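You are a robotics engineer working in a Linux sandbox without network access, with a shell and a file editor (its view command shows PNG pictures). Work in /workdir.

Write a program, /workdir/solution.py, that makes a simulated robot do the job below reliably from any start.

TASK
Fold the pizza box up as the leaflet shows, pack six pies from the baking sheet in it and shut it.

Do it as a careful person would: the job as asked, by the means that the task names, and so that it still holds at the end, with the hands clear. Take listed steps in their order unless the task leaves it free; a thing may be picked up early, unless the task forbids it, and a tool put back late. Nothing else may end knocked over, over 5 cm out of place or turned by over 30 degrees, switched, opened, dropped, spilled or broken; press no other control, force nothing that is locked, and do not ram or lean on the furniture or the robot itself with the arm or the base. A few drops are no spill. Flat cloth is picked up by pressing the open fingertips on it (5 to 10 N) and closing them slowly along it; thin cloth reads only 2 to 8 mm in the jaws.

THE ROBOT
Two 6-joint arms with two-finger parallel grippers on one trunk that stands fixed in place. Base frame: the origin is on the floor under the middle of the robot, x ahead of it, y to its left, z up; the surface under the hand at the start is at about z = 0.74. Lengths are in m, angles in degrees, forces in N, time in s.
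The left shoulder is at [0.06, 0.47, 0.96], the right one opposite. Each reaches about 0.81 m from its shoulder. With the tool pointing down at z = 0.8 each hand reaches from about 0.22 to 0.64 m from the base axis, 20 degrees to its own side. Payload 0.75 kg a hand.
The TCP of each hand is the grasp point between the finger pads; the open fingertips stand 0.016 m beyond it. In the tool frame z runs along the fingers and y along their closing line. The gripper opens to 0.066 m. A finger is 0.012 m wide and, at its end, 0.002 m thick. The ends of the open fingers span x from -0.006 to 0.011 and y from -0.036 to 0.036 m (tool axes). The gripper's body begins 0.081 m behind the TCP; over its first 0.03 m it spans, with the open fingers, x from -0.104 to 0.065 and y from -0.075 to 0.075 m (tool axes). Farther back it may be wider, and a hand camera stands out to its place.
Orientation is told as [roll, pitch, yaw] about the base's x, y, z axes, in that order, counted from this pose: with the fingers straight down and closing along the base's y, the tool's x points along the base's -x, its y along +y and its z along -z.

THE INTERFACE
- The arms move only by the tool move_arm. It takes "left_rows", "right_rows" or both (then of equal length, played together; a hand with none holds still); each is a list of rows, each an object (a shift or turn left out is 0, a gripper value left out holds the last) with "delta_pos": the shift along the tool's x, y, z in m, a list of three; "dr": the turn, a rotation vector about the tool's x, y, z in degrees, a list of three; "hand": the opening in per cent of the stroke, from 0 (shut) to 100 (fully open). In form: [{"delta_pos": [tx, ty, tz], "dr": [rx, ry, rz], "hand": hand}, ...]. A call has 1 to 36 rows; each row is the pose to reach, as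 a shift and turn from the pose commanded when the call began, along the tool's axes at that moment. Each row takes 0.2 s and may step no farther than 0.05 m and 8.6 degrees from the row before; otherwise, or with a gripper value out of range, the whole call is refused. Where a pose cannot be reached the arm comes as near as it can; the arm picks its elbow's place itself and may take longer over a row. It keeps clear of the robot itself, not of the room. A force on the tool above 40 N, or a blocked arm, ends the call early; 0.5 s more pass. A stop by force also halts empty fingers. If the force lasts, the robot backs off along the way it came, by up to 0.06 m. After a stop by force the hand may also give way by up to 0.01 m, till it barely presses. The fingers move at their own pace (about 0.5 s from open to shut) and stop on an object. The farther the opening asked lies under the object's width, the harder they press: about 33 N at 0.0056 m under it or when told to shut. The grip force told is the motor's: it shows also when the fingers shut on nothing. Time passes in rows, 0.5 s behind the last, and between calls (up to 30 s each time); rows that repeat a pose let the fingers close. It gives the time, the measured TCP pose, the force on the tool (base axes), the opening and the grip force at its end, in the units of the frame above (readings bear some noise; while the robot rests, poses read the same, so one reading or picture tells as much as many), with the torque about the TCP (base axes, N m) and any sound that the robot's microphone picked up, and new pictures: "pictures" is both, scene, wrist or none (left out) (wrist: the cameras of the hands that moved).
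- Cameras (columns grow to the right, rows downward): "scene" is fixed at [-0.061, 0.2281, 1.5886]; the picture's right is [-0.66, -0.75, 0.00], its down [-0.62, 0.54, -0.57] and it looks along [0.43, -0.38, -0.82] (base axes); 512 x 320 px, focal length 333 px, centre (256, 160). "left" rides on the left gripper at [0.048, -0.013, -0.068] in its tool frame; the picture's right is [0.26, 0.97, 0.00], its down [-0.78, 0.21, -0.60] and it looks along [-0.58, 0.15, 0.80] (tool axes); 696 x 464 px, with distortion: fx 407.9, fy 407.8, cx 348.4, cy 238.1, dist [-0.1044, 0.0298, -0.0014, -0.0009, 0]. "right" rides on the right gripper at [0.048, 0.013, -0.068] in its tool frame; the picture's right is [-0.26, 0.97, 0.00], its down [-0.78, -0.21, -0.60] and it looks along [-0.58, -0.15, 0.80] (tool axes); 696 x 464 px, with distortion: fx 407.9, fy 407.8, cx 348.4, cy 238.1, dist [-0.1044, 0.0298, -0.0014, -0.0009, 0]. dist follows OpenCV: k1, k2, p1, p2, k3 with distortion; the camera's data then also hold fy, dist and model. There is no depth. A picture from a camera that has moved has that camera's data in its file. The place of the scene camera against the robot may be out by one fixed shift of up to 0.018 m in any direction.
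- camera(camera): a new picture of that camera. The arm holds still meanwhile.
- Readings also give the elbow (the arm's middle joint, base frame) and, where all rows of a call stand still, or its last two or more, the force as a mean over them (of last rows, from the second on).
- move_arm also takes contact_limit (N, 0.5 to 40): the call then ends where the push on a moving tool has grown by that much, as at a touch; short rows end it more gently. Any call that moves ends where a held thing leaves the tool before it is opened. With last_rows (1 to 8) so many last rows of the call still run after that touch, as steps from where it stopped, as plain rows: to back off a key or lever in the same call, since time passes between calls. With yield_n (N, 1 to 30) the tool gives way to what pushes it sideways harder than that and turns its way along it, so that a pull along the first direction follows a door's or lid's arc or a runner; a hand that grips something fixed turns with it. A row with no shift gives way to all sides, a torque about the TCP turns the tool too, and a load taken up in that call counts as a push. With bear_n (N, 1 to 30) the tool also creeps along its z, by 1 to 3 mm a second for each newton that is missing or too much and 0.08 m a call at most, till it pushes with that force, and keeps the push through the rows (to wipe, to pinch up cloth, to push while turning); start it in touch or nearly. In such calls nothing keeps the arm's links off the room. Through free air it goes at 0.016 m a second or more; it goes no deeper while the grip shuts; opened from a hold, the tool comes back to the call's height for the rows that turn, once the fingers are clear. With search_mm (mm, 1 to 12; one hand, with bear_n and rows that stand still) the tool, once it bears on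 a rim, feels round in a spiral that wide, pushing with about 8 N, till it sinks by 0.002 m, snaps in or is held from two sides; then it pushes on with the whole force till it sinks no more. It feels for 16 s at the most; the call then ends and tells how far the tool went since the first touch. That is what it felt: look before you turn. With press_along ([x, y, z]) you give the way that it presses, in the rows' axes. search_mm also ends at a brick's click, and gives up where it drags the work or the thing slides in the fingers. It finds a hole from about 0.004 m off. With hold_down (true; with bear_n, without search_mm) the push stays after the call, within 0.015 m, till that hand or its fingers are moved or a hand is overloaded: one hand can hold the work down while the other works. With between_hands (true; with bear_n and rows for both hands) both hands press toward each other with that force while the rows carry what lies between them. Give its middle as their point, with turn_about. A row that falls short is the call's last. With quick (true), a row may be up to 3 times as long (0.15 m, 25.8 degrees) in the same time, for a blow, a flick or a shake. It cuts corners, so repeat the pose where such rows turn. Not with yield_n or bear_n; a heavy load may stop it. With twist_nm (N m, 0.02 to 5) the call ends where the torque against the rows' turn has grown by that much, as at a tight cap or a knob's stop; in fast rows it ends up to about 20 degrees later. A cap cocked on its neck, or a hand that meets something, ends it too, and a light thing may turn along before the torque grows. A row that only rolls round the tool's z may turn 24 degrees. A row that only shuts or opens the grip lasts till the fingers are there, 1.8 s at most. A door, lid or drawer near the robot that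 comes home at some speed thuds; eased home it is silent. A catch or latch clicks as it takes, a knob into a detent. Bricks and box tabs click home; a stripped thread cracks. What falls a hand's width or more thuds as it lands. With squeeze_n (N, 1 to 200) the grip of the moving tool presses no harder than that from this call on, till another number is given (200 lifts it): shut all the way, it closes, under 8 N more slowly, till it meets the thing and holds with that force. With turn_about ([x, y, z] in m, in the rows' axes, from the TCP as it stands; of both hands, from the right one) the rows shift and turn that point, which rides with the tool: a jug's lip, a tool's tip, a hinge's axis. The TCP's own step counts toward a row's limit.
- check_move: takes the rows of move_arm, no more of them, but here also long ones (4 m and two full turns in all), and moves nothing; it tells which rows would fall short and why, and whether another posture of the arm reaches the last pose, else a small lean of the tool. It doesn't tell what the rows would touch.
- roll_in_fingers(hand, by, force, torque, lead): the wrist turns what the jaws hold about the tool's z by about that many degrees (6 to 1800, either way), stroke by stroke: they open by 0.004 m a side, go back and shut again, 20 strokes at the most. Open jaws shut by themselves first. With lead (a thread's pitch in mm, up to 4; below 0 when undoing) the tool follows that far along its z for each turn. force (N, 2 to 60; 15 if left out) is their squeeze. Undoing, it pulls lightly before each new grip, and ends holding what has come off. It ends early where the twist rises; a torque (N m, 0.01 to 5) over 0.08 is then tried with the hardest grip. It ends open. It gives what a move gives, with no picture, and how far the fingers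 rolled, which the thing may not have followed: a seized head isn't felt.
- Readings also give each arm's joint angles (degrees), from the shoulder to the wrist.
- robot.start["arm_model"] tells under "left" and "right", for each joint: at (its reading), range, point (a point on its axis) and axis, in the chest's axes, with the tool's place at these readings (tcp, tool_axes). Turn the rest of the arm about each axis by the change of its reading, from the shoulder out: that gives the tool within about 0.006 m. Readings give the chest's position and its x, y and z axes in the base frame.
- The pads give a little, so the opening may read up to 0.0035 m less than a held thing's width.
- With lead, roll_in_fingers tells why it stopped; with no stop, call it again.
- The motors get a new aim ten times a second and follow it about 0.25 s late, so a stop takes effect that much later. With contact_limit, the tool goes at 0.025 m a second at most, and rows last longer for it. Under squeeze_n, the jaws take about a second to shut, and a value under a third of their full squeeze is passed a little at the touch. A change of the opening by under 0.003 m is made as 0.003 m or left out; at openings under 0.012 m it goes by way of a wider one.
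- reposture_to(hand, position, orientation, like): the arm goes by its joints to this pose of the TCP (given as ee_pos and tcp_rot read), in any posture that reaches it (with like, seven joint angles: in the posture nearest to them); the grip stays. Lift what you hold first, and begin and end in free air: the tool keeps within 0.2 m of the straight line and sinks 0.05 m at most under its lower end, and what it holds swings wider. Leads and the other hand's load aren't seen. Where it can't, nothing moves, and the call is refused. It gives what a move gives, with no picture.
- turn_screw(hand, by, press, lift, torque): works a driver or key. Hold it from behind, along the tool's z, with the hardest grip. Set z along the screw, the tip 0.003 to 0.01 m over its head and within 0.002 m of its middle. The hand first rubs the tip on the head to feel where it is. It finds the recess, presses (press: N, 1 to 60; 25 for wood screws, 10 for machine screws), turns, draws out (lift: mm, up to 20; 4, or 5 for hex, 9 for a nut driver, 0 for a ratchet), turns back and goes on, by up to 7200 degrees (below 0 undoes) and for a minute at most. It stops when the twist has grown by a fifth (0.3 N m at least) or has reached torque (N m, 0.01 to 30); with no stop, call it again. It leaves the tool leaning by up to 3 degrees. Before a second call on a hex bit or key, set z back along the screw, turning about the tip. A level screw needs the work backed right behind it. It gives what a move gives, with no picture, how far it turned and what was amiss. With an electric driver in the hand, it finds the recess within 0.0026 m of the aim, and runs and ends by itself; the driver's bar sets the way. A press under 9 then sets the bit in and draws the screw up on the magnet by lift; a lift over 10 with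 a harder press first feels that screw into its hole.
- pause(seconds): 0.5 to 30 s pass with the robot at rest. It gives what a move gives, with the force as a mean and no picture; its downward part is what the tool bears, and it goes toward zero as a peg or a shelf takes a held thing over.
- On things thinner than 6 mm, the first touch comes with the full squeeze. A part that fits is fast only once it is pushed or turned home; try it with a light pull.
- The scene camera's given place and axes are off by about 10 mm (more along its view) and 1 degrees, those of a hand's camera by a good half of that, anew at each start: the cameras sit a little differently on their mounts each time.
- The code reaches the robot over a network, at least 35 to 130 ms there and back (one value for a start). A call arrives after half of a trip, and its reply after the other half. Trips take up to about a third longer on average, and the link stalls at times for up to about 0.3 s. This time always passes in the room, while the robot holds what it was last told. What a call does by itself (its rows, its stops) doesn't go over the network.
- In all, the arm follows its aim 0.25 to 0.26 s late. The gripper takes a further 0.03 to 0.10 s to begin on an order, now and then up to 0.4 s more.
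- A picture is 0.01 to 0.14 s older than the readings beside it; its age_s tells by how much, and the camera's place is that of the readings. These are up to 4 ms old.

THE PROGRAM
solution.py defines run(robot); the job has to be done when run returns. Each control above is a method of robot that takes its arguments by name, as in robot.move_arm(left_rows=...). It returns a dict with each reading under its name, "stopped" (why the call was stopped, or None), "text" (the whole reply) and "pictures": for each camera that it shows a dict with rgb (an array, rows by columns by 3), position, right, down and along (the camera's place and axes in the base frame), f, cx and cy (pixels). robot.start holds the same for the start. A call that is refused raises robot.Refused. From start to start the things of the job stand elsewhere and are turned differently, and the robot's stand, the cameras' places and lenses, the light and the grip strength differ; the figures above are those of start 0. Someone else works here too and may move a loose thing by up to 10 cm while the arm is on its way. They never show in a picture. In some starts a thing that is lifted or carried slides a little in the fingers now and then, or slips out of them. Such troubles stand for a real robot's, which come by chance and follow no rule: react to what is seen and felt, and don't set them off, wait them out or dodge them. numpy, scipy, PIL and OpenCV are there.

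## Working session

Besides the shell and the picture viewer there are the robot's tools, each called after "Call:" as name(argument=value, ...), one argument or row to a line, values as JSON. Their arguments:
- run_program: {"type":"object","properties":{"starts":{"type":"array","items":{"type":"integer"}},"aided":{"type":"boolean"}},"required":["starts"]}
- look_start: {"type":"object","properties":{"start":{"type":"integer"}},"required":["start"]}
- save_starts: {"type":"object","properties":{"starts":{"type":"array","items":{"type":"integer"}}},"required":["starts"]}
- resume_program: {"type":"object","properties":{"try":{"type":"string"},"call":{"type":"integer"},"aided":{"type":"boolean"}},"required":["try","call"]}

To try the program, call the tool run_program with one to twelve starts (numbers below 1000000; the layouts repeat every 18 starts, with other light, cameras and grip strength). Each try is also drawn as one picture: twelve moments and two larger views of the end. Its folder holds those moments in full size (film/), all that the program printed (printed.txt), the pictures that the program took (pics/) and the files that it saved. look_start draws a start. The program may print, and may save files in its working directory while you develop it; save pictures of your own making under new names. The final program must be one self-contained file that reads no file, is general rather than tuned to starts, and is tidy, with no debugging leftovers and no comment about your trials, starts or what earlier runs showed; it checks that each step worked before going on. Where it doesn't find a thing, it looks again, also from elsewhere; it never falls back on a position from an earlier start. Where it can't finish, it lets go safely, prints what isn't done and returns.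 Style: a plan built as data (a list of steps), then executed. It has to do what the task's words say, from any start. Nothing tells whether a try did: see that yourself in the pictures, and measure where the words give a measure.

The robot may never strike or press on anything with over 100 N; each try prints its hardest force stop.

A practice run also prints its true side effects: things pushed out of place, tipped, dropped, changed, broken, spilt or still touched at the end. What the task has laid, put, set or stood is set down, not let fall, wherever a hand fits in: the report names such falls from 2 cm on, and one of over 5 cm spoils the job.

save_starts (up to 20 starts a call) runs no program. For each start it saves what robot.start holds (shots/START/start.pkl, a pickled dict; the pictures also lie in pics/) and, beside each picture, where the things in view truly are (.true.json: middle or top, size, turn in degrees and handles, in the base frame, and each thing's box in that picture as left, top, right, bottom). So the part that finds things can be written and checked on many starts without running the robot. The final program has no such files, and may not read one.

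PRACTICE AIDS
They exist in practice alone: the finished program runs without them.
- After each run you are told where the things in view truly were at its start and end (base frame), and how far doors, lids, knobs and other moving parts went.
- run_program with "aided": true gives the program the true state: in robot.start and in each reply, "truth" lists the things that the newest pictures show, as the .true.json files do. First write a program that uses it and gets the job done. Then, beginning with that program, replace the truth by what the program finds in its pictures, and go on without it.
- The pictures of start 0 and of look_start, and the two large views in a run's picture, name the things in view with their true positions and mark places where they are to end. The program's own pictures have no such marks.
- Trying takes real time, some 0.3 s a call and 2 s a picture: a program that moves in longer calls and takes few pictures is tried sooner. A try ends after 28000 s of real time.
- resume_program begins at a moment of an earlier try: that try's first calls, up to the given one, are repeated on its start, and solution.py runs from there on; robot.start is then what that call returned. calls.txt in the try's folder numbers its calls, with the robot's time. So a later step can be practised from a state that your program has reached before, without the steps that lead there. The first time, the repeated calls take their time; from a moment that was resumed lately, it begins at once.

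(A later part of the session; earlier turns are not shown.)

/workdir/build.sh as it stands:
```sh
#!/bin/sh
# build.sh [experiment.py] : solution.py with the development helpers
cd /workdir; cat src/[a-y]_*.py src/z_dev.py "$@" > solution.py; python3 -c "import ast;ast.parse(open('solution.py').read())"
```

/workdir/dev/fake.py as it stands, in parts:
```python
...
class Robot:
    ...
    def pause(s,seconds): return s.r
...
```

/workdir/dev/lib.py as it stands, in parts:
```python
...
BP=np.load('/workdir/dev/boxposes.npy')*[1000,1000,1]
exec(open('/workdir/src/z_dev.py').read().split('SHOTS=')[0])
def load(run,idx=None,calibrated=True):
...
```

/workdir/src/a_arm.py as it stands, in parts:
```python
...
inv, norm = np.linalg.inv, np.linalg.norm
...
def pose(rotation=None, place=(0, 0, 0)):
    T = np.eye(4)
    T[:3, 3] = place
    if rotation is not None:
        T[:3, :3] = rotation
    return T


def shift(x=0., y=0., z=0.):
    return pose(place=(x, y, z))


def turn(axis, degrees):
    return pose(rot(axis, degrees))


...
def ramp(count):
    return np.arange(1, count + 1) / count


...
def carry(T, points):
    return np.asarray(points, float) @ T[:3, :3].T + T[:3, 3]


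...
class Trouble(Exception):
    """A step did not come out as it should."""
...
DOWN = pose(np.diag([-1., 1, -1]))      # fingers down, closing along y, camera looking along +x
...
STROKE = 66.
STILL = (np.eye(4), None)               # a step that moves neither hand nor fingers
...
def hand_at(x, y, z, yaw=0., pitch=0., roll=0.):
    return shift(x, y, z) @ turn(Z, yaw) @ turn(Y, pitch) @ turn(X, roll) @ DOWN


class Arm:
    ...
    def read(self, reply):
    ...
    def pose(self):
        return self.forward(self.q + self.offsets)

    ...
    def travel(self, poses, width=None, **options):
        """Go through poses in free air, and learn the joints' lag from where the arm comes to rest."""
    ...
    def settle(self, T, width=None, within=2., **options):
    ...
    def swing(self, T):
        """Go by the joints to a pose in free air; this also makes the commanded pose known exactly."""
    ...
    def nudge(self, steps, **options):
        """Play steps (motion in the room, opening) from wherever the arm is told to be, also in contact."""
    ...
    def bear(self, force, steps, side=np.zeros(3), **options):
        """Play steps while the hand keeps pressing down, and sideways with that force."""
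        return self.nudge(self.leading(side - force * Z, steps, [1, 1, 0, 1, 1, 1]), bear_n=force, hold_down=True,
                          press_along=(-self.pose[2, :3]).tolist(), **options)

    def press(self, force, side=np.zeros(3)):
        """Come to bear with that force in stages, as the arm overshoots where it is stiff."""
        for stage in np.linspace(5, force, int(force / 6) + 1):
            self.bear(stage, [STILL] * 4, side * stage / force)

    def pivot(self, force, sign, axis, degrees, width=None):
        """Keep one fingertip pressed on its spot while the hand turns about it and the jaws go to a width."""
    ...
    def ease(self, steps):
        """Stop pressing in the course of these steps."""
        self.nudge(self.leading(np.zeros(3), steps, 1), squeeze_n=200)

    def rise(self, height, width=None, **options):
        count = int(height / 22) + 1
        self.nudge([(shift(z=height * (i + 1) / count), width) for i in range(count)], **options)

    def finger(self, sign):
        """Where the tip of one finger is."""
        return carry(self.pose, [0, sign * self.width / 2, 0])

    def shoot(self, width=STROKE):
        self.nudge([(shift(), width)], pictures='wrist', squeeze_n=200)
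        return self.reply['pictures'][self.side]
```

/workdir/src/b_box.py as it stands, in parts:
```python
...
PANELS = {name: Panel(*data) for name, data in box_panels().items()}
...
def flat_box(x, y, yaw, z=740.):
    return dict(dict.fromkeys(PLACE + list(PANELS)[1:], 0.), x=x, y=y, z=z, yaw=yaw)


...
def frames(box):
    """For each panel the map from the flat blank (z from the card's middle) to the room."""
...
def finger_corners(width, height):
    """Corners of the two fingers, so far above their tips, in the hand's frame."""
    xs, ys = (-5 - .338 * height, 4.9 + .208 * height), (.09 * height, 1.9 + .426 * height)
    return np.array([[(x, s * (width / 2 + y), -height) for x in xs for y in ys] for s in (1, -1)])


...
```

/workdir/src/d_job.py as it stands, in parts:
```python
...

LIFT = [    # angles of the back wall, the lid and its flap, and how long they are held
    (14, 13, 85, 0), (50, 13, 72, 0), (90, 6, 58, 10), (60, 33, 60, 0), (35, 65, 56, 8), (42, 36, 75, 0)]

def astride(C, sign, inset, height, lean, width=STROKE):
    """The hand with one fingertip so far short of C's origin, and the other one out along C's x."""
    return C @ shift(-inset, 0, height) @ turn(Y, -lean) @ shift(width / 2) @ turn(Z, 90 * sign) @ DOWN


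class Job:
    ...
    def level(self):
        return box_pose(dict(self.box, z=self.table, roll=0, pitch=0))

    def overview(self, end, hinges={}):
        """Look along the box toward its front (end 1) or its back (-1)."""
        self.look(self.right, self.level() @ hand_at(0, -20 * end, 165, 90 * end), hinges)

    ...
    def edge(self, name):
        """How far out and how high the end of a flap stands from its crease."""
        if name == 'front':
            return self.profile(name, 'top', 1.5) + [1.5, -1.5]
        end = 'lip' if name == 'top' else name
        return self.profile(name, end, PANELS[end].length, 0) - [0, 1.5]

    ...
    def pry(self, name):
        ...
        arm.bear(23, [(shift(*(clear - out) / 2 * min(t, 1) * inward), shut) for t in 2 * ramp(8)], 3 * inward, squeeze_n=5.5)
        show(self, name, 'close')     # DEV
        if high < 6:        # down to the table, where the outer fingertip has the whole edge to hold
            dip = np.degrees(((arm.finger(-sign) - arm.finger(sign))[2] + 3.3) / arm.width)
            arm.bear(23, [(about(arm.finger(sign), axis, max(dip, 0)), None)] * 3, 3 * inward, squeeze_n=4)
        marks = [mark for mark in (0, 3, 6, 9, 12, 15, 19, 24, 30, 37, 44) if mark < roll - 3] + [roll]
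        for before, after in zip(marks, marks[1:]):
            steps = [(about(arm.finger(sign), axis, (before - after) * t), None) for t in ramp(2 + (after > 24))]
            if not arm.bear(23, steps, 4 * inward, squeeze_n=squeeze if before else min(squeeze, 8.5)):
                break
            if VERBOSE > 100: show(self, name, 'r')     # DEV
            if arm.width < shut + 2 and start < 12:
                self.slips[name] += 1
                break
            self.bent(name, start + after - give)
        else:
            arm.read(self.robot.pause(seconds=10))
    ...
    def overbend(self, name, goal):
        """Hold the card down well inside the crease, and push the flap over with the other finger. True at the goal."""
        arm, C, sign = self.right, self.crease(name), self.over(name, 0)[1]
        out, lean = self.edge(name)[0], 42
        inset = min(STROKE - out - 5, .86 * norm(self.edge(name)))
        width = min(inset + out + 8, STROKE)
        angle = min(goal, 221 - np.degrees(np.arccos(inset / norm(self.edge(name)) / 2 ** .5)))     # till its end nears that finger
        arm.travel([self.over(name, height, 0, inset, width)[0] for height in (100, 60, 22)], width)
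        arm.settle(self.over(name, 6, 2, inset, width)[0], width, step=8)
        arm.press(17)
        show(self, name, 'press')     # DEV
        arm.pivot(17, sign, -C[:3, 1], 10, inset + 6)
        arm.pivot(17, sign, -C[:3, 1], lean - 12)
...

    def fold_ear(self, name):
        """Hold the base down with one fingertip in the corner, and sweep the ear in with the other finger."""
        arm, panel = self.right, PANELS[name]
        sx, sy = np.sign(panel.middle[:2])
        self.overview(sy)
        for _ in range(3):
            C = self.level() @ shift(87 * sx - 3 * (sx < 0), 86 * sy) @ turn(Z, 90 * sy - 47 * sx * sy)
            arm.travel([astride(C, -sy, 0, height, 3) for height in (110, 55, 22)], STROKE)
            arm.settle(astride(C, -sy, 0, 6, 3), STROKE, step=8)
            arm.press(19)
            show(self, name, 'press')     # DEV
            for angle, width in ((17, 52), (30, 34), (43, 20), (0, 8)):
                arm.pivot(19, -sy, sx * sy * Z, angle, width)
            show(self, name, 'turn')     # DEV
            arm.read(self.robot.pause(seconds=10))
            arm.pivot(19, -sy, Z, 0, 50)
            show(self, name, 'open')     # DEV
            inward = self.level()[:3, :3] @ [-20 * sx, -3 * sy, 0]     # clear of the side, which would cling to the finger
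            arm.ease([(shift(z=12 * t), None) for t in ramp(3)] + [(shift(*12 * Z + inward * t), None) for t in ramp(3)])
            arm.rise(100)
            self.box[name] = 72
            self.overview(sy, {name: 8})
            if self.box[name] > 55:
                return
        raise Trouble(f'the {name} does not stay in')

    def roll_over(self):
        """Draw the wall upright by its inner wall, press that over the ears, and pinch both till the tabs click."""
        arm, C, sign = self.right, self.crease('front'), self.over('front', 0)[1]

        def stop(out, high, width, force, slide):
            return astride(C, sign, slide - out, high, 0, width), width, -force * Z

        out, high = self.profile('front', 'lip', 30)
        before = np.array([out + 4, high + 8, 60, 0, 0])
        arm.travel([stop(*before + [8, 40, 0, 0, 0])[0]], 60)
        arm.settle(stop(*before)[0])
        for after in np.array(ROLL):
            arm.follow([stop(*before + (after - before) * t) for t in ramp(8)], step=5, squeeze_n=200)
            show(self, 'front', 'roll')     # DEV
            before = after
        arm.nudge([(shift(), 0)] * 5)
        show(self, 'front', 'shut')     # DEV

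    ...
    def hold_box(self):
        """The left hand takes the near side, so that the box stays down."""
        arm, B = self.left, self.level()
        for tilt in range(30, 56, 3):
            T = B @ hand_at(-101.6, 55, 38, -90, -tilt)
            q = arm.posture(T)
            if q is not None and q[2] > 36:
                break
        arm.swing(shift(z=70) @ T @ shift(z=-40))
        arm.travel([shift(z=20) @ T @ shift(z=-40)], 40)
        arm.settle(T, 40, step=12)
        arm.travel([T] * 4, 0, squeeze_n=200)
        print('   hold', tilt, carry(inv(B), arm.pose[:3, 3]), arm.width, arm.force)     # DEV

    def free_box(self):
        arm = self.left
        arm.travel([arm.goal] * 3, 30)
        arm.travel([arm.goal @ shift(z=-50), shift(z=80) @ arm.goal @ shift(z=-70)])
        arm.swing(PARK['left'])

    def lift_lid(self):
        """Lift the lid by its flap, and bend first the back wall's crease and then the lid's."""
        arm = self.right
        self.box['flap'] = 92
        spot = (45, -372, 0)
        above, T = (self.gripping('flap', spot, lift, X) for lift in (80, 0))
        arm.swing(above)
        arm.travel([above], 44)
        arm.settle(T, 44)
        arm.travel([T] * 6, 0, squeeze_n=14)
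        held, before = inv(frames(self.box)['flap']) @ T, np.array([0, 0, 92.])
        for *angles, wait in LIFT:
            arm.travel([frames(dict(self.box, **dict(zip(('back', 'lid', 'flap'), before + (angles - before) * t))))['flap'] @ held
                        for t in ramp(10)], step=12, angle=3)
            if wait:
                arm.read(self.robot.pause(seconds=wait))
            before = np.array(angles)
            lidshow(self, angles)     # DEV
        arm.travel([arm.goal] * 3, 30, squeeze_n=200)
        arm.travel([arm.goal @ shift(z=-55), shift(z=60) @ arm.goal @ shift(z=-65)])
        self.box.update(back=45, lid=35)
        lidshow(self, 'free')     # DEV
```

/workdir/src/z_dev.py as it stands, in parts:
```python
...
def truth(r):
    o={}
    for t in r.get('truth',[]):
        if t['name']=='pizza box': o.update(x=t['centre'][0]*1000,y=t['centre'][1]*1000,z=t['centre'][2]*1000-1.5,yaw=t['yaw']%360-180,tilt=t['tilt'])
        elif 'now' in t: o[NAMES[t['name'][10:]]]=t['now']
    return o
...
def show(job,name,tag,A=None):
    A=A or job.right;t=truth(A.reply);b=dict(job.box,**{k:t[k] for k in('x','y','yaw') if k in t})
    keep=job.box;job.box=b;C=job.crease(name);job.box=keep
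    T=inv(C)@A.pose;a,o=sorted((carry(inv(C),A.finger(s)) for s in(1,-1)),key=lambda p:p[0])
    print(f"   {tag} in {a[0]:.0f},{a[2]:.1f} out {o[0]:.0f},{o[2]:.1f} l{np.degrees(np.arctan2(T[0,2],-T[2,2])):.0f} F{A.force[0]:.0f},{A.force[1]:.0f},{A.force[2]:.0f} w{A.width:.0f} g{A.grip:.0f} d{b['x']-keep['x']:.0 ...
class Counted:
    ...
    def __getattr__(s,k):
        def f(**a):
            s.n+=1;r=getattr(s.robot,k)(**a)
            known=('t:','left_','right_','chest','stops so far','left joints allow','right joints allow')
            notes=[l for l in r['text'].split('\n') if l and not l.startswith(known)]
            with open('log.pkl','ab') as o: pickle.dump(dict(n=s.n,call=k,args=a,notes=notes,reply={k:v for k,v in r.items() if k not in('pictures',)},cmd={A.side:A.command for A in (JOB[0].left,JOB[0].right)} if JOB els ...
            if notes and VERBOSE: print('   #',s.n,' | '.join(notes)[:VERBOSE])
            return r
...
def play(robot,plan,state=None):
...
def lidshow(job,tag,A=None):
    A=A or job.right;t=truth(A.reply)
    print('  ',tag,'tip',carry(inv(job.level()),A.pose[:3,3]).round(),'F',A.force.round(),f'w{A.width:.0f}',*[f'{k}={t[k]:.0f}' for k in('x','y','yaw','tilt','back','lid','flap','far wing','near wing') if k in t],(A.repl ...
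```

```bash
cd /workdir; python3 - <<'E'
s=open('/workdir/src/d_job.py').read()
s=s.replace("squeeze_n=squeeze if before else min(squeeze, 8.5)):","squeeze_n=max(min(squeeze, limit), 5.5)):")
s=s.replace("            if not arm.bear(23, steps, 4 * inward","            limit = squeeze + 1.5 - 11.5 * np.sin(np.radians(before)) if before else 8.5     # leaning adds to the pinch\n            if not arm.bear(23, steps, 4 * inward")
s=s.replace("inset = min(STROKE - out - 5, .86 * norm(self.edge(name)))","inset = min(STROKE - out - 5, norm(self.edge(name)) * (1.06 if goal > 165 else .86))")
s=s.replace("""        arm.travel([T] * 4, 0, squeeze_n=200)
        print('   hold'""","""        arm.travel([T] * 4, 0, squeeze_n=200)
        arm.press(17)
        print('   hold'""")
s=s.replace("""        arm.travel([arm.goal] * 3, 30)
        arm.travel([arm.goal @ shift(z=-50), shift(z=80) @ arm.goal @ shift(z=-70)])
""","""        arm.bear(3, [STILL] * 5)
        back = -arm.pose[:3, 2]
        arm.ease([(shift(), 30)] * 3 + [(shift(*(back * 60 + Z * 40) * t), None) for t in ramp(4)])
        arm.rise(60)
""")
s=s.replace("(14, 13, 85, 0), (50, 13, 72, 0), (90, 6, 58, 10), (60, 33, 60, 0), (35, 65, 56, 8), (42, 36, 75, 0)","(30, 0, 85, 0), (60, 0, 75, 0), (90, 6, 58, 10), (60, 33, 60, 0), (35, 65, 56, 8), (42, 36, 75, 0)")
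s=s.replace("        held, before = inv(frames(self.box)['flap']) @ T,","        held, before = inv(frames(self.box)['flap']) @ shift(*-2 * self.level()[:3, 1]) @ T,")
open('/workdir/src/d_job.py','w').write(s)
s=open('/workdir/src/z_dev.py').read()
s=s.replace("    A=A or job.right;t=truth(A.reply)\n    print('  ',tag,'tip'","    A=A or job.right;t=truth(job.robot.camera(camera='scene'));t.update(truth(A.reply))\n    print('  ',tag,'tip'")
open('/workdir/src/z_dev.py','w').write(s)
E
cat > exp/e1.py <<'E'
def run(robot):
    global VERBOSE,QUIET
    VERBOSE=90
    play(robot,[('raise_flap','near wing',174),('raise_flap','flap',174),('inspect','flap'),('inspect','far side'),('move_box',400,-235,0),('hold_box',),('inspect','flap'),('lift_lid',),('free_box',),(lidshow,'end')],'/workdir/runs/058_start0/state664.pkl')
E
./build.sh exp/e1.py
```

```text
(no output)
```

Call:
resume_program(
  try="058_start0",
  call=664,
  aided=true,
)

```text
start 0: the program ran to its end; ended at 1580 s after 75 calls; force stops 1, the hardest at 43 N; side effects: none; picture: runs/059_start0/film.png
truly, at the start (base frame, m): pizza box middle [0.368, -0.277, 0.741], turned 178.0 degrees; pie middle [0.316, 0.184, 0.755], turned -74.0 degrees; pizza box inside top [0.368, -0.279, 0.743], turned 178.0 degrees; pie middle [0.413, 0.118, 0.755], turned 138.0 degrees; pie middle [0.479, 0.215, 0.755], turned -148.0 degrees; pie middle [0.331, 0.102, 0.755], turned 175.0 degrees; pie middle [0.494, 0.134, 0.755], turned 101.0 degrees; pie middle [0.397, 0.2, 0.755], turned -111.0 degrees; baking sheet middle [0.405, 0.159, 0.744], turned 101.0 degrees; pizza box front wall middle [0.373, -0.145, 0.741], turned to -0.0 degrees (shut 90.0, open 0.0); pizza box wall top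 middle [0.374, -0.116, 0.741], turned to -0.0 degrees (shut 90.0, open 0.0); pizza box right front ear middle [0.246, -0.14, 0.741], turned to -0.0 degrees (shut 90.0, open 0.0); pizza box inner wall middle [0.375, -0.088, 0.741], turned to 0.0 degrees (shut 90.0, open 0.0); pizza box right side middle [0.241, -0.273, 0.741], turned to 0.0 degrees (shut 90.0, open 0.0); pizza box left front ear middle [0.5, -0.149, 0.741], turned to -0.0 degrees (shut 90.0, open 0.0); pizza box left side middle [0.495, -0.281, 0.741], turned to 0.0 degrees (shut 90.0, open 0.0)
truly, at the end (base frame, m): pizza box middle [0.406, -0.234, 0.742], turned -180.0 degrees; pie middle [0.316, 0.184, 0.755], turned -74.0 degrees; pizza box inside top [0.406, -0.236, 0.743], turned -180.0 degrees; pie middle [0.413, 0.118, 0.755], turned 138.0 degrees; pie middle [0.479, 0.215, 0.755], turned -148.0 degrees; pie middle [0.331, 0.102, 0.755], turned 175.0 degrees; pie middle [0.494, 0.134, 0.755], turned 101.0 degrees; pie middle [0.397, 0.2, 0.755], turned -111.0 degrees; pizza box left back ear middle [0.481, -0.346, 0.768], turned to 72.2 degrees (shut 90.0, open 0.0); baking sheet middle [0.405, 0.159, 0.744], turned 101.0 degrees; pizza box left lid wing middle [0.501, -0.487, 0.789], turned to 98.8 degrees (shut 90.0, open 0.0); pizza box left side middle [0.508, -0.234, 0.768], turned to 89.3 degrees (shut 90.0, open 0.0); pizza box right back ear middle [0.331, -0.349, 0.768], turned to 66.3 degrees (shut 90.0, open 0.0); pizza box back wall middle [0.407, -0.367, 0.742], turned to -1.0 degrees (shut 90.0, open 0.0); pizza box lid middle [0.407, -0.49, 0.769], turned to 16.6 degrees (shut 90.0, open 0.0); pizza box wall top middle [0.405, -0.131, 0.793], turned to 81.7 degrees (shut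 90.0, open 0.0)
truly, parts that move: pizza box front wall turns from 90 (shut) to 0 (open) degrees: -0 at the start, -0 to 89.5 on the way, 89.5 at the end; pizza box wall top turns from 90 (shut) to 0 (open) degrees: -0 at the start, -0 to 81.7 on the way, 81.7 at the end; pizza box right front ear turns from 90 (shut) to 0 (open) degrees: -0 at the start, -0 to -0 on the way, -0 at the end; pizza box inner wall turns from 90 (shut) to 0 (open) degrees: 0 at the start, 0 to 97.8 on the way, 97.6 at the end; pizza box right side turns from 90 (shut) to 0 (open) degrees: 0 at the start, 0 to 90.9 on the way, 90.1 at the end; pizza box left front ear turns from 90 (shut) to 0 (open) degrees: -0 at the start, -0 to -0 on the way, -0 at the end; pizza box left side turns from 90 (shut) to 0 (open) degrees: 0 at the start, 0 to 91.5 on the way, 89.3 at the end; pizza box left back ear turns from 90 (shut) to 0 (open) degrees: 71.8 at the start, 71.7 to 72.2 on the way, 72.2 at the end
,-0 a91.2 
   lean in -52,4.1 out -14,37.9 l41 F-1,-1,23 w51 g0 d-2,-4,-0 a111.0 
   over in -50,3.8 out -23,27.7 l42 F-6,-1,22 w36 g0 d-2,-4,-0 a129.9 
   over in -46,3.7 out -31,17.8 l42 F-12,-1,21 w21 g0 d-2,-4,-0 a150.8 
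   over in -40,3.9 out -35,8.5 l43 F-14,-1,22 w7 g0 d-1,-3,1 a170.1 
   back in -42,3.1 out 13,10.8 l8 F-6,0,20 w56 g0 d7,-3,1 a102.3 
== raise_flap flap 174 @ 681
 look1 sh0.74 ov1.00 at 412,-240,1 err[-0.6  2.5 -0.6  0.8] flap=95/94.7
   press in -49,2.9 out 1,4.7 l2 F3,-1,20 w50 g0 d1,-2,-1 a94.7 
   lean in -49,4.1 out -12,37.2 l42 F3,-2,26 w50 g0 d1,-2,-1 a110.3 
   over in -48,4.0 out -21,27.8 l41 F7,-2,20 w36 g0 d-0,-2,-1 a128.3 
   over in -47,4.4 out -31,18.3 l41 F2,-3,22 w21 g0 d-1,-2,-1 a151.6 
   over in -45,4.1 out -40,9.1 l41 F3,-4,21 w8 g0 d-1,-2,-1 a170.4 
   back in -45,3.3 out 11,10.4 l7 F-3,-5,18 w56 g0 d-1,-0,-1 a102.6 
== inspect flap @ 698
 look2 sh0.67 ov0.99 at 408,-235,1 err[-2.   2.4 -0.6  0.8] flap=104/102.6
== inspect far side @ 700
 look3 sh0.69 ov0.94 at 407,-237,0 err[-2.7 -0.4 -0.5  0.4] far side=84/91.4
== move_box 400 -235 0 @ 702
== hold_box @ 702
   hold 33 [-104.7   61.    32.6] 1.8 [  5.7 -14.4  14.7]
== inspect flap @ 710
 look4 sh0.64 ov0.99 at 400,-229,1 err[-2.8  2.2 -0.8  1.3] flap=103/102.6
== lift_lid @ 712
   # 719 taken
   [30, 0, 85] tip [  45. -320.  135.] F [ 1. -0. -6.] w2 x=403 y=-231 yaw=0 tilt=0 lid=27 flap=80 far wing=99 near wing=102 
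   # 721 taken
   [60, 0, 75] tip [  43. -223.  224.] F [-6. -2. -6.] w2 x=407 y=-228 yaw=2 tilt=5 lid=56 flap=66 far wing=99 near wing=102 
   # 722 stopped in row 13 (right hand): the held thing left the tool; the commanded pose is now th
   # 724 taken
   [90, 6, 58] tip [  46. -137.  261.] F [-0. -0.  0.] w0 x=403 y=-229 yaw=0 tilt=0 back=-0 lid=16 far wing=99 
   # 726 taken
   [60, 33, 60] tip [  46. -113.  263.] F [ 7.  6. -1.] w0 x=403 y=-229 yaw=0 tilt=0 back=-0 lid=16 far wing=99 
   # 729 taken
   [35, 65, 56] tip [  47. -103.  242.] F [-2. -2. -0.] w0 x=403 y=-229 yaw=0 tilt=0 back=-0 lid=16 far wing=99 
   # 731 taken
   [42, 36, 75] tip [  47. -178.  241.] F [ 6.  5. -1.] w0 x=403 y=-229 yaw=0 tilt=0 back=-0 lid=16 far wing=99 
   # 734 taken
   free tip [  47. -119.  330.] F [ 2.  1. -3.] w30 x=403 y=-229 yaw=0 tilt=0 back=-0 far wing=99 near wing=102 
== free_box @ 734
== lidshow end @ 738
   # 739 taken
   end tip [  47. -119.  330.] F [ 2.  1. -3.] w30 x=403 y=-229 yaw=0 tilt=0 back=-0 lid=17 far wing=99 near wing=102 
== end @ 739
```

```bash
cd /workdir
cat > dev/sweep.py <<'E'
from lib import *
box=dict(flat_box(0,0,0,0),**{'far side':90,'near side':90})
def cloud(T,w,k):
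    pts=[]
    for h in np.arange(0,56,3.):
        c=finger_corners(w,h)[k]
        for a,b in((0,1),(1,3),(3,2),(2,0)): pts+=[c[a]+(c[b]-c[a])*t for t in np.linspace(0,1,7)]
    return carry(T,np.array(pts))
def polar(name,P):
    F=frames(box)[name];p=carry(inv(F),P);pan=PANELS[name]
    r=np.hypot(p@pan.out-pan.at,p[:,2]);a=np.degrees(np.arctan2(p[:,2],p@pan.out-pan.at))%360
    h=abs(p[:,0])-101.6;R=np.where(h<39.9,57.7,57.7-(h-39.9)*20/9.3)
    ok=(h>2.9)&(h<49.2)
    return r[ok],a[ok],R[ok]
for name,sx in(('far back ear',1),('near back ear',-1)):
  for u,v in ((56,37),):
    print(name,u,v)
    for phi,w in((26,66),(28,52),(36,42),(48,32),(62,26),(74,22),(84,20),(90,20),(90,24),(100,24)):
        C=shift(sx*(101.6-u),-(103.3-v))@turn(Z,-90+sx*phi);T=astride(C,1,0,3,5,w)
        ks=sorted((0,1),key=lambda k:np.linalg.norm(cloud(T,w,k)[0,:2]-C[:2,3]))
        r,a,R=polar(name,cloud(T,w,ks[1]));m=r<R;push=(a[m]+np.degrees(1.5/r[m]));i=push.argmax()
        r2,a2,R2=polar(name,cloud(T,w,ks[0]));gap=(r2-R2);near=abs(a2-push[i])<15
        print(phi,w,'ear %.0f at r %.0f'%(push[i],r[m][i]),'anchor gap %.1f'%(gap[near].min() if near.any() else 99))
E
cd dev; python3 sweep.py
```

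```text
far back ear 56 37
26 66 ear 56 at r 47 anchor gap 99.0
28 52 ear 97 at r 15 anchor gap 99.0
36 42 ear 136 at r 21 anchor gap 8.1
48 32 ear 163 at r 21 anchor gap 99.0
62 26 ear 166 at r 36 anchor gap 99.0
74 22 ear 163 at r 47 anchor gap 99.0
84 20 ear 160 at r 55 anchor gap 99.0
90 20 ear 157 at r 54 anchor gap 99.0
90 24 ear 162 at r 56 anchor gap 99.0
100 24 ear 160 at r 55 anchor gap 99.0
near back ear 56 37
26 66 ear 57 at r 51 anchor gap 99.0
28 52 ear 87 at r 20 anchor gap 99.0
36 42 ear 122 at r 23 anchor gap 8.2
48 32 ear 148 at r 19 anchor gap 14.0
62 26 ear 160 at r 32 anchor gap 99.0
74 22 ear 159 at r 43 anchor gap 99.0
84 20 ear 157 at r 50 anchor gap 99.0
90 20 ear 158 at r 54 anchor gap 99.0
90 24 ear 162 at r 53 anchor gap 99.0
100 24 ear 160 at r 55 anchor gap 99.0
```

```bash
cd /workdir/dev; sed -i 's/for phi,w in(.*/for phi,w in((26,66),(24,54),(24,42),(26,32),(30,24),(42,20),(58,20),(72,20),(84,21)):/' sweep.py; python3 sweep.py
```

```text
far back ear 56 37
26 66 ear 56 at r 47 anchor gap 99.0
24 54 ear 80 at r 17 anchor gap 99.0
24 42 ear 111 at r 22 anchor gap 8.7
26 32 ear 127 at r 30 anchor gap 7.0
30 24 ear 137 at r 37 anchor gap 7.4
42 20 ear 146 at r 37 anchor gap 9.8
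58 20 ear 158 at r 37 anchor gap 99.0
72 20 ear 160 at r 47 anchor gap 99.0
84 21 ear 161 at r 54 anchor gap 99.0
near back ear 56 37
26 66 ear 57 at r 51 anchor gap 99.0
24 54 ear 77 at r 23 anchor gap 99.0
24 42 ear 102 at r 27 anchor gap 20.5
26 32 ear 118 at r 33 anchor gap 7.3
30 24 ear 128 at r 40 anchor gap 7.6
42 20 ear 136 at r 37 anchor gap 8.8
58 20 ear 151 at r 35 anchor gap 99.0
72 20 ear 158 at r 43 anchor gap 99.0
84 21 ear 158 at r 50 anchor gap 99.0
```

```bash
cd /workdir/dev; sed -i 's/for phi,w in(.*/for phi,w in((26,66),(20,58),(14,50),(12,40),(18,30),(30,22),(48,20),(66,20),(76,21)):/' sweep.py; python3 sweep.py
```

```text
far back ear 56 37
26 66 ear 56 at r 47 anchor gap 99.0
20 58 ear 67 at r 52 anchor gap 99.0
14 50 ear 78 at r 26 anchor gap 99.0
12 40 ear 97 at r 29 anchor gap 99.0
18 30 ear 120 at r 32 anchor gap 5.9
30 22 ear 137 at r 37 anchor gap 7.4
48 20 ear 152 at r 32 anchor gap 14.8
66 20 ear 161 at r 43 anchor gap 99.0
76 21 ear 162 at r 49 anchor gap 99.0
near back ear 56 37
26 66 ear 57 at r 51 anchor gap 99.0
20 58 ear 68 at r 56 anchor gap 99.0
14 50 ear 78 at r 32 anchor gap 99.0
12 40 ear 94 at r 34 anchor gap 99.0
18 30 ear 113 at r 36 anchor gap 6.6
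30 22 ear 129 at r 41 anchor gap 7.6
48 20 ear 142 at r 31 anchor gap 9.4
66 20 ear 155 at r 39 anchor gap 99.0
76 21 ear 158 at r 45 anchor gap 99.0
```

```bash
cd /workdir; python3 - <<'E'
s=open('/workdir/src/d_job.py').read()
old=s[s.index("    def fold_ear(self, name):"):s.index("    def roll_over")]
new='''    def fold_ear(self, name, sweep):
        """Hold the base down with one fingertip, and sweep the ear in with the other finger."""
        arm, (x, y), path, back, due = self.right, *SWEEPS[sweep]
        sx, sy = np.sign(PANELS[name].middle[:2])
        self.overview(sy)
        for _ in range(3):
            C = self.level() @ shift(x * sx - 1.5, y * sy) @ turn(Z, 90 * sy - path[0][0] * sx * sy)
            arm.travel([astride(C, -sy, 0, height, 4) for height in (110, 55, 22)], STROKE)
            arm.settle(astride(C, -sy, 0, 6, 4), STROKE, step=8)
            arm.press(19)
            show(self, name, 'press')     # DEV
            for (before, _), (after, width) in zip(path + back, path[1:] + back):
                arm.pivot(19, -sy, sx * sy * Z, before - after, width)
                show(self, name, 'turn')     # DEV
                if (after, width) == path[-1]:
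                    arm.read(self.robot.pause(seconds=10))
            inward = self.level()[:3, :3] @ [-sx * max(x - 68, 0), -3 * sy, 0]     # clear of the side, which would cling
            arm.ease([(shift(z=12 * t), None) for t in ramp(3)] + [(shift(*12 * Z + inward * t), None) for t in ramp(3)])
            arm.rise(100)
            self.box[name] = due
            self.overview(sy, {name: 8})
            if self.box[name] > due - 15:
                return
        raise Trouble(f'the {name} does not stay in')

'''
s=s.replace(old,new)
s=s.replace("LIFT = [",'''SWEEPS = {      # the resting fingertip's place; the jaws' bearing and opening going in and coming back; the ear's angle after it
    'in': ((88.5, 86), [(47, 66), (30, 52), (0, 34), (-43, 20), (-43, 8)], [(-43, 50)], 72),
    'square': ((45, 66), [(26, 66), (14, 48), (14, 36), (30, 22), (58, 20)], [(30, 24), (16, 46)], 90)}

LIFT = [''')
open('/workdir/src/d_job.py','w').write(s)
E
cat > exp/e1.py <<'E'
def run(robot):
    global VERBOSE,QUIET
    VERBOSE=60
    play(robot,[('fold_ear','far back ear','square'),('fold_ear','near back ear','square'),('move_box',400,-235,0),('hold_box',),('inspect','flap'),('lift_lid',),('free_box',),(lidshow,'end')],'/workdir/runs/059_start0/state702.pkl')
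E
sed -i "s/if notes and VERBOSE:/if notes and VERBOSE and notes!=['taken']:/" src/z_dev.py; ./build.sh exp/e1.py
```

```text
(no output)
```

Call:
resume_program(
  try="059_start0",
  call=702,
  aided=true,
)

```text
start 0: the program ran to its end; ended at 1696 s after 85 calls; force stops 0; side effects: none; picture: runs/060_start0/film.png
truly, at the start (base frame, m): pizza box middle [0.368, -0.277, 0.741], turned 178.0 degrees; pie middle [0.316, 0.184, 0.755], turned -74.0 degrees; pizza box inside top [0.368, -0.279, 0.743], turned 178.0 degrees; pie middle [0.413, 0.118, 0.755], turned 138.0 degrees; pie middle [0.479, 0.215, 0.755], turned -148.0 degrees; pie middle [0.331, 0.102, 0.755], turned 175.0 degrees; pie middle [0.494, 0.134, 0.755], turned 101.0 degrees; pie middle [0.397, 0.2, 0.755], turned -111.0 degrees; baking sheet middle [0.405, 0.159, 0.744], turned 101.0 degrees; pizza box front wall middle [0.373, -0.145, 0.741], turned to -0.0 degrees (shut 90.0, open 0.0); pizza box wall top middle [0.374, -0.116, 0.741], turned to -0.0 degrees (shut 90.0, open 0.0); pizza box right front ear middle [0.246, -0.14, 0.741], turned to -0.0 degrees (shut 90.0, open 0.0); pizza box inner wall middle [0.375, -0.088, 0.741], turned to 0.0 degrees (shut 90.0, open 0.0); pizza box right side middle [0.241, -0.273, 0.741], turned to 0.0 degrees (shut 90.0, open 0.0); pizza box left front ear middle [0.5, -0.149, 0.741], turned to -0.0 degrees (shut 90.0, open 0.0); pizza box left side middle [0.495, -0.281, 0.741], turned to 0.0 degrees (shut 90.0, open 0.0)
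truly, at the end (base frame, m): pizza box middle [0.399, -0.241, 0.741], turned -180.0 degrees; pie middle [0.316, 0.184, 0.755], turned -74.0 degrees; pizza box inside top [0.399, -0.243, 0.743], turned -180.0 degrees; pie middle [0.413, 0.118, 0.755], turned 138.0 degrees; pie middle [0.479, 0.215, 0.755], turned -148.0 degrees; pie middle [0.331, 0.102, 0.755], turned 175.0 degrees; pie middle [0.494, 0.134, 0.755], turned 101.0 degrees; pie middle [0.397, 0.2, 0.755], turned -111.0 degrees; pizza box lid flap middle [0.401, -0.435, 0.975], turned to 83.9 degrees (shut 90.0, open 0.0); pizza box left lid wing middle [0.494, -0.402, 0.88], turned to 98.8 degrees (shut 90.0, open 0.0); pizza box lid middle [0.4, -0.421, 0.87], turned to 30.5 degrees (shut 90.0, open 0.0); pizza box right lid wing middle [0.308, -0.404, 0.88], turned to 102.2 degrees (shut 90.0, open 0.0); baking sheet middle [0.405, 0.159, 0.744], turned 101.0 degrees; pizza box left back ear middle [0.472, -0.34, 0.766], turned to 98.4 degrees (shut 90.0, open 0.0); pizza box back wall middle [0.4, -0.368, 0.758], turned to 40.1 degrees (shut 90.0, open 0.0); pizza box left side middle [0.5, -0.241, 0.767], turned to 91.5 degrees (shut 90.0, open 0.0)
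truly, parts that move: pizza box front wall turns from 90 (shut) to 0 (open) degrees: -0 at the start, -0 to 89.5 on the way, 89.5 at the end; pizza box wall top turns from 90 (shut) to 0 (open) degrees: -0 at the start, -0 to 81.6 on the way, 81.6 at the end; pizza box right front ear turns from 90 (shut) to 0 (open) degrees: -0 at the start, -0 to -0 on the way, -0 at the end; pizza box inner wall turns from 90 (shut) to 0 (open) degrees: 0 at the start, 0 to 97.6 on the way, 97.6 at the end; pizza box right side turns from 90 (shut) to 0 (open) degrees: 0 at the start, 0 to 90.9 on the way, 90.6 at the end; pizza box left front ear turns from 90 (shut) to 0 (open) degrees: -0 at the start, -0 to -0 on the way, -0 at the end; pizza box left side turns from 90 (shut) to 0 (open) degrees: 0 at the start, 0 to 91.5 on the way, 91.5 at the end; pizza box left back ear turns from 90 (shut) to 0 (open) degrees: 71.7 at the start, 71.7 to 165.2 on the way, 98.4 at the end
,-1,21 w47 g0 d1,-5,-0 a89.1 
   turn in -42,-24.6 out -8,-22.0 l4 F-5,-2,21 w36 g0 d1,-5,-0 a110.2 
   turn in -43,-24.7 out -25,-23.3 l3 F-2,-0,24 w21 g0 d1,-5,-0 a142.3 
   turn in -46,-24.6 out -34,-23.1 l1 F1,2,21 w21 g0 d1,-5,-0 a165.2 
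   turn in -43,-24.5 out -23,-22.8 l3 F-2,-1,20 w24 g0 d1,-5,-0 a142.5 
   turn in -43,-24.8 out 0,-21.6 l4 F-1,-2,22 w45 g0 d1,-5,-0 a98.7 
 look1 sh0.89 ov0.96 at 410,-232,-0 err[ 0.1  5.6  2.5 -0. ] far back ear=90/98.8
== fold_ear near back ear square @ 722
 look2 sh0.88 ov0.96 at 410,-232,0 err[-0.3  5.5  2.7  0. ]
   press in -42,-24.5 out 16,-20.1 l4 F-2,-1,20 w65 g0 d0,-5,-0 a65.2 
   turn in -42,-24.4 out 3,-21.4 l4 F-4,-3,21 w46 g0 d-1,-7,-0 a86.2 
   turn in -41,-24.4 out -7,-22.0 l4 F-4,-4,22 w35 g0 d-1,-8,-0 a105.0 
   turn in -42,-24.6 out -24,-23.2 l3 F-3,-3,20 w20 g0 d-1,-8,-0 a134.6 
   turn in -44,-24.6 out -32,-23.2 l2 F1,-0,18 w21 g0 d-1,-8,-0 a160.8 
   turn in -42,-24.7 out -22,-22.9 l4 F-1,-1,17 w24 g0 d-1,-8,-0 a134.4 
   turn in -42,-24.5 out 1,-21.0 l4 F2,-1,19 w45 g0 d-1,-8,-0 a96.5 
 look3 sh0.79 ov0.96 at 410,-237,-0 err[ 1.3  3.  -0.7 -0. ] near back ear=99/96.4
== move_box 400 -235 0 @ 741
 look4 sh0.69 ov0.94 at 399,-234,1 err[ 1.9  1.9 -0.5  0.5] far side=92/91.5
== hold_box @ 748
   hold 33 [-102.3   58.6   33.6] 1.8 [-5.2 12.6 15.1]
== inspect flap @ 759
 look5 sh0.67 ov0.98 at 394,-232,1 err[-1.6  1.9 -0.7  1. ] flap=103/102.5
== lift_lid @ 761
   [30, 0, 85] tip [  44. -322.  138.] F [ 1.  1. -5.] w2 x=397 y=-234 yaw=0 tilt=1 lid=12 flap=83 far wing=99 near wing=102 
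   [60, 0, 75] tip [  44. -228.  228.] F [-4. -4. -1.] w2 x=397 y=-235 yaw=0 tilt=1 lid=12 flap=73 far wing=99 near wing=102 
   [90, 6, 58] tip [ 45. -78. 260.] F [-2. -3.  1.] w2 x=397 y=-235 yaw=0 tilt=1 back=87 lid=10 flap=59 far wing=99 near wing=102 
   [60, 33, 60] tip [  46. -110.  261.] F [8. 6. 1.] w2 x=397 y=-235 yaw=0 tilt=0 back=82 lid=7 flap=65 far wing=99 near wing=102 
   [35, 65, 56] tip [  47. -103.  238.] F [-1. -2.  4.] w2 x=397 y=-236 yaw=0 tilt=0 lid=60 flap=59 far wing=99 near wing=102 
   [42, 36, 75] tip [  44. -175.  240.] F [7. 4. 0.] w2 x=397 y=-236 yaw=0 tilt=0 lid=38 flap=74 far wing=99 near wing=102 
   free tip [  43. -116.  331.] F [ 1.  2. -3.] w30 x=397 y=-236 yaw=0 tilt=0 back=41 lid=31 flap=84 far wing=99 
== free_box @ 782
== lidshow end @ 786
   end tip [  43. -116.  331.] F [ 1.  2. -3.] w30 x=397 y=-236 yaw=0 tilt=0 back=41 lid=31 flap=84 far wing=99 near wing=102 
== end @ 787
```

```bash
cd /workdir
python3 - <<'E'
s=open('/workdir/src/d_job.py').read()
s=s.replace("(30, 22), (58, 20)], [(30, 24), (16, 46)], 90)","(30, 22), (46, 20)], [(30, 24), (16, 46)], 90)")
s=s.replace("(60, 33, 60, 0), (35, 65, 56, 8), (42, 36, 75, 0)","(50, 20, 70, 0), (30, 68, 58, 8), (26, 24, 95, 0), (22, 20, 114, 1)")
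s=s.replace("""        arm.travel([arm.goal] * 3, 30, squeeze_n=200)
        arm.travel([arm.goal @ shift(z=-55), shift(z=60) @ arm.goal @ shift(z=-65)])
        self.box.update(back=45, lid=35)
""","""        arm.travel([arm.goal] * 3, 24, squeeze_n=200)
        arm.travel([shift(z=50) @ arm.goal @ shift(z=-75)], step=10)
        arm.rise(60)
        self.box.update(back=41, lid=31, flap=100)
""")
s+='''
    def push_lid(self, angles, start=False):
        """Swing the lid with the shut fingers, which keep to a spot on its outside."""
        arm, poses = self.right, []
        for back, lid, along in angles:
            F = frames(dict(self.box, back=back, lid=lid))['lid']
            poses.append(shift(*carry(F, [0, -157.3 - along, -3])) @ turn(Z, self.box['yaw']) @ DOWN)
        if start:
            arm.nudge([(shift(), 0)] * 3)
            arm.swing(shift(z=130) @ poses[0])
        arm.travel(poses, 0, step=10)
        lidshow(self, angles[-1])     # DEV
'''
open('/workdir/src/d_job.py','w').write(s)
E
cat > exp/e1.py <<'E'
def final(job):
    A=job.right
    for f in (4,8):
        A.bear(f,[STILL]*8);lidshow(job,f)
    A.ease([(shift(z=10*t),None) for t in ramp(5)]);lidshow(job,'eased')
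    A.rise(100);lidshow(job,'up');job.robot.pause(seconds=10);A.shoot();lidshow(job,'later')
def run(robot):
    global VERBOSE,QUIET
    VERBOSE=60
    play(robot,[('lift_lid',),('push_lid',[(25,15,180),(40,28,176),(55,35,176),(70,45,178)],True),('free_box',),('push_lid',[(80,55,180),(86,66,180),(87,74,180)]),
    ('push_lid',[(87,79,180)]),('push_lid',[(87,83,180)]),('push_lid',[(89,88,180)]),(final,)],'/workdir/runs/060_start0/state761.pkl')
E
./build.sh exp/e1.py
```

```text
(no output)
```

Call:
resume_program(
  try="060_start0",
  call=761,
  aided=true,
)

```text
start 0: the program ran to its end; ended at 1743 s after 53 calls; force stops 0; side effects: none; picture: runs/061_start0/film.png
truly, at the start (base frame, m): pizza box middle [0.368, -0.277, 0.741], turned 178.0 degrees; pie middle [0.316, 0.184, 0.755], turned -74.0 degrees; pizza box inside top [0.368, -0.279, 0.743], turned 178.0 degrees; pie middle [0.413, 0.118, 0.755], turned 138.0 degrees; pie middle [0.479, 0.215, 0.755], turned -148.0 degrees; pie middle [0.331, 0.102, 0.755], turned 175.0 degrees; pie middle [0.494, 0.134, 0.755], turned 101.0 degrees; pie middle [0.397, 0.2, 0.755], turned -111.0 degrees; baking sheet middle [0.405, 0.159, 0.744], turned 101.0 degrees; pizza box front wall middle [0.373, -0.145, 0.741], turned to -0.0 degrees (shut 90.0, open 0.0); pizza box wall top middle [0.374, -0.116, 0.741], turned to -0.0 degrees (shut 90.0, open 0.0); pizza box right front ear middle [0.246, -0.14, 0.741], turned to -0.0 degrees (shut 90.0, open 0.0); pizza box inner wall middle [0.375, -0.088, 0.741], turned to 0.0 degrees (shut 90.0, open 0.0); pizza box right side middle [0.241, -0.273, 0.741], turned to 0.0 degrees (shut 90.0, open 0.0); pizza box left front ear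 middle [0.5, -0.149, 0.741], turned to -0.0 degrees (shut 90.0, open 0.0); pizza box left side middle [0.495, -0.281, 0.741], turned to 0.0 degrees (shut 90.0, open 0.0)
truly, at the end (base frame, m): pizza box middle [0.399, -0.241, 0.741], turned -180.0 degrees; pie middle [0.316, 0.184, 0.755], turned -74.0 degrees; pizza box inside top [0.399, -0.243, 0.743], turned -180.0 degrees; pie middle [0.413, 0.118, 0.755], turned 138.0 degrees; pie middle [0.479, 0.215, 0.755], turned -148.0 degrees; pie middle [0.331, 0.102, 0.755], turned 175.0 degrees; pie middle [0.494, 0.134, 0.755], turned 101.0 degrees; pie middle [0.397, 0.2, 0.755], turned -111.0 degrees; pizza box wall top middle [0.399, -0.138, 0.793], turned to 81.7 degrees (shut 90.0, open 0.0); pizza box inner wall middle [0.399, -0.141, 0.768], turned to 97.4 degrees (shut 90.0, open 0.0); pizza box front wall middle [0.399, -0.134, 0.767], turned to 89.5 degrees (shut 90.0, open 0.0); pizza box right side middle [0.298, -0.242, 0.767], turned to 90.5 degrees (shut 90.0, open 0.0); pizza box left side middle [0.5, -0.241, 0.767], turned to 91.5 degrees (shut 90.0, open 0.0); pizza box right back ear middle [0.327, -0.342, 0.767], turned to 96.4 degrees (shut 90.0, open 0.0); pizza box left back ear middle [0.473, -0.34, 0.766], turned to 98.4 degrees (shut 90.0, open 0.0); pizza box back wall middle [0.4, -0.373, 0.747], turned to 11.7 degrees (shut 90.0, open 0.0)
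truly, parts that move: pizza box front wall turns from 90 (shut) to 0 (open) degrees: -0 at the start, -0 to 89.5 on the way, 89.5 at the end; pizza box wall top turns from 90 (shut) to 0 (open) degrees: -0 at the start, -0 to 81.7 on the way, 81.7 at the end; pizza box right front ear turns from 90 (shut) to 0 (open) degrees: -0 at the start, -0 to -0 on the way, -0 at the end; pizza box inner wall turns from 90 (shut) to 0 (open) degrees: 0 at the start, 0 to 97.6 on the way, 97.4 at the end; pizza box right side turns from 90 (shut) to 0 (open) degrees: 0 at the start, 0 to 90.9 on the way, 90.5 at the end; pizza box left front ear turns from 90 (shut) to 0 (open) degrees: -0 at the start, -0 to -0 on the way, -0 at the end; pizza box left side turns from 90 (shut) to 0 (open) degrees: 0 at the start, 0 to 91.5 on the way, 91.5 at the end; pizza box left back ear turns from 90 (shut) to 0 (open) degrees: 71.7 at the start, 71.7 to 165.2 on the way, 98.4 at the end
== lift_lid @ 761
   [30, 0, 85] tip [  44. -321.  140.] F [ 3.  1. -6.] w2 x=397 y=-234 yaw=1 tilt=1 lid=12 flap=82 far wing=99 near wing=102 
   [60, 0, 75] tip [  44. -228.  228.] F [-5. -3. -1.] w2 x=397 y=-235 yaw=0 tilt=1 lid=12 flap=73 far wing=99 near wing=102 
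   [90, 6, 58] tip [ 45. -78. 260.] F [-3. -4. -0.] w2 x=398 y=-235 yaw=1 tilt=1 back=87 lid=9 flap=58 far wing=99 near wing=102 
   [50, 20, 70] tip [  46. -198.  243.] F [ 6.  4. -1.] w2 x=398 y=-235 yaw=1 tilt=1 back=64 lid=4 flap=72 far wing=99 near wing=102 
   [30, 68, 58] tip [  48. -113.  237.] F [-2. -4.  4.] w2 x=398 y=-236 yaw=1 tilt=0 lid=60 flap=62 far wing=99 near wing=102 
   [26, 24, 95] tip [  45. -271.  190.] F [ 8.  2. -1.] w2 x=398 y=-236 yaw=0 tilt=1 lid=26 flap=93 far wing=99 near wing=102 
   [22, 20, 114] tip [  44. -295.  162.] F [ 1. -0.  2.] w2 x=397 y=-237 yaw=0 tilt=0 lid=25 flap=112 far wing=99 near wing=102 
   free tip [  46. -223.  300.] F [ 2.  0. -4.] w24 x=397 y=-237 yaw=0 tilt=0 back=19 lid=25 flap=103 far wing=99 
== push_lid [(25, 15, 180), (40, 28, 176), (55, 35, 176), (70, 45, 178)] True @ 786
   (70, 45, 178) tip [ -1. -52. 210.] F [-5. -4. -0.] w0 x=398 y=-237 yaw=0 tilt=0 back=11 lid=27 near wing=102 
== free_box @ 791
== push_lid [(80, 55, 180), (86, 66, 180), (87, 74, 180)] @ 795
   (87, 74, 180) tip [  2.  61. 115.] F [-4. -4.  1.] w0 x=399 y=-241 yaw=0 tilt=0 back=12 lid=26 
== push_lid [(87, 79, 180)] @ 797
   (87, 79, 180) tip [-1. 65. 97.] F [1. 0. 3.] w0 x=399 y=-241 yaw=0 tilt=0 back=12 lid=26 
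== push_lid [(87, 83, 180)] @ 799
   (87, 83, 180) tip [-1. 67. 85.] F [0. 1. 2.] w0 x=399 y=-241 yaw=0 tilt=0 back=12 lid=26 
== push_lid [(89, 88, 180)] @ 801
   (89, 88, 180) tip [-1. 71. 65.] F [ 0. -0.  2.] w0 x=399 y=-241 yaw=0 tilt=0 back=12 lid=26 
== final @ 803
   4 tip [-3. 71. 48.] F [0. 0. 3.] w0 x=399 y=-241 yaw=0 tilt=0 back=12 lid=26 
   8 tip [-5. 68. 20.] F [0. 1. 2.] w0 x=399 y=-241 yaw=0 tilt=0 back=12 lid=26 
   eased tip [-6. 66. 22.] F [ 3.  1. -5.] w0 x=399 y=-241 yaw=0 tilt=0 back=12 lid=26 
   up tip [ -7.  69. 119.] F [ 2.  1. -4.] w0 x=399 y=-241 yaw=0 tilt=0 back=12 near wing=102 
   later tip [ -6.  70. 123.] F [ 3.  2. -3.] w66 x=399 y=-241 yaw=0 tilt=0 back=12 
== end @ 814
```

```bash
cd /workdir; python3 - <<'E'
s=open('/workdir/src/d_job.py').read()
s=s.replace("""            poses.append(shift(*carry(F, [0, -157.3 - along, -3])) @ turn(Z, self.box['yaw']) @ DOWN)
""","""            lean = np.clip(100 - back - lid, 0, 50)
            hand = turn(Z, self.box['yaw']) @ turn(X, lean) @ DOWN
            under = np.sin(np.radians(max(113 - back - lid - lean, 0))) * (203 - along)
            poses.append(shift(*carry(F, [0, -157.3 - along, -3 - under])) @ hand)
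""")
s=s.replace("arm.swing(shift(z=130) @ poses[0])","arm.swing(poses[0] @ shift(z=-90))")
open('/workdir/src/d_job.py','w').write(s)
E
cat > exp/e1.py <<'E'
def final(job):
    A=job.right
    for f in (4,8):
        A.bear(f,[STILL]*6);lidshow(job,f)
    A.ease([(shift(z=10*t),None) for t in ramp(5)]);lidshow(job,'eased')
    A.rise(100);lidshow(job,'up');job.robot.pause(seconds=10);A.shoot();lidshow(job,'later')
def pre(job):
    job.right.swing(shift(0,-100,60)@job.right.pose@turn(X,0)) if 0 else job.right.swing(hand_at(400,-560,1050))
def run(robot):
    global VERBOSE,QUIET
    VERBOSE=60
    play(robot,[(pre,),('push_lid',[(15,15,176),(25,22,176),(40,28,176)],True),('push_lid',[(55,35,176),(70,45,178)]),('free_box',),('push_lid',[(80,55,180),(86,66,180),(87,74,180)]),
    ('push_lid',[(87,79,180)]),('push_lid',[(87,83,180)]),('push_lid',[(89,88,180)]),(final,)],'/workdir/runs/061_start0/state786.pkl')
E
./build.sh exp/e1.py
```

```text
(no output)
```

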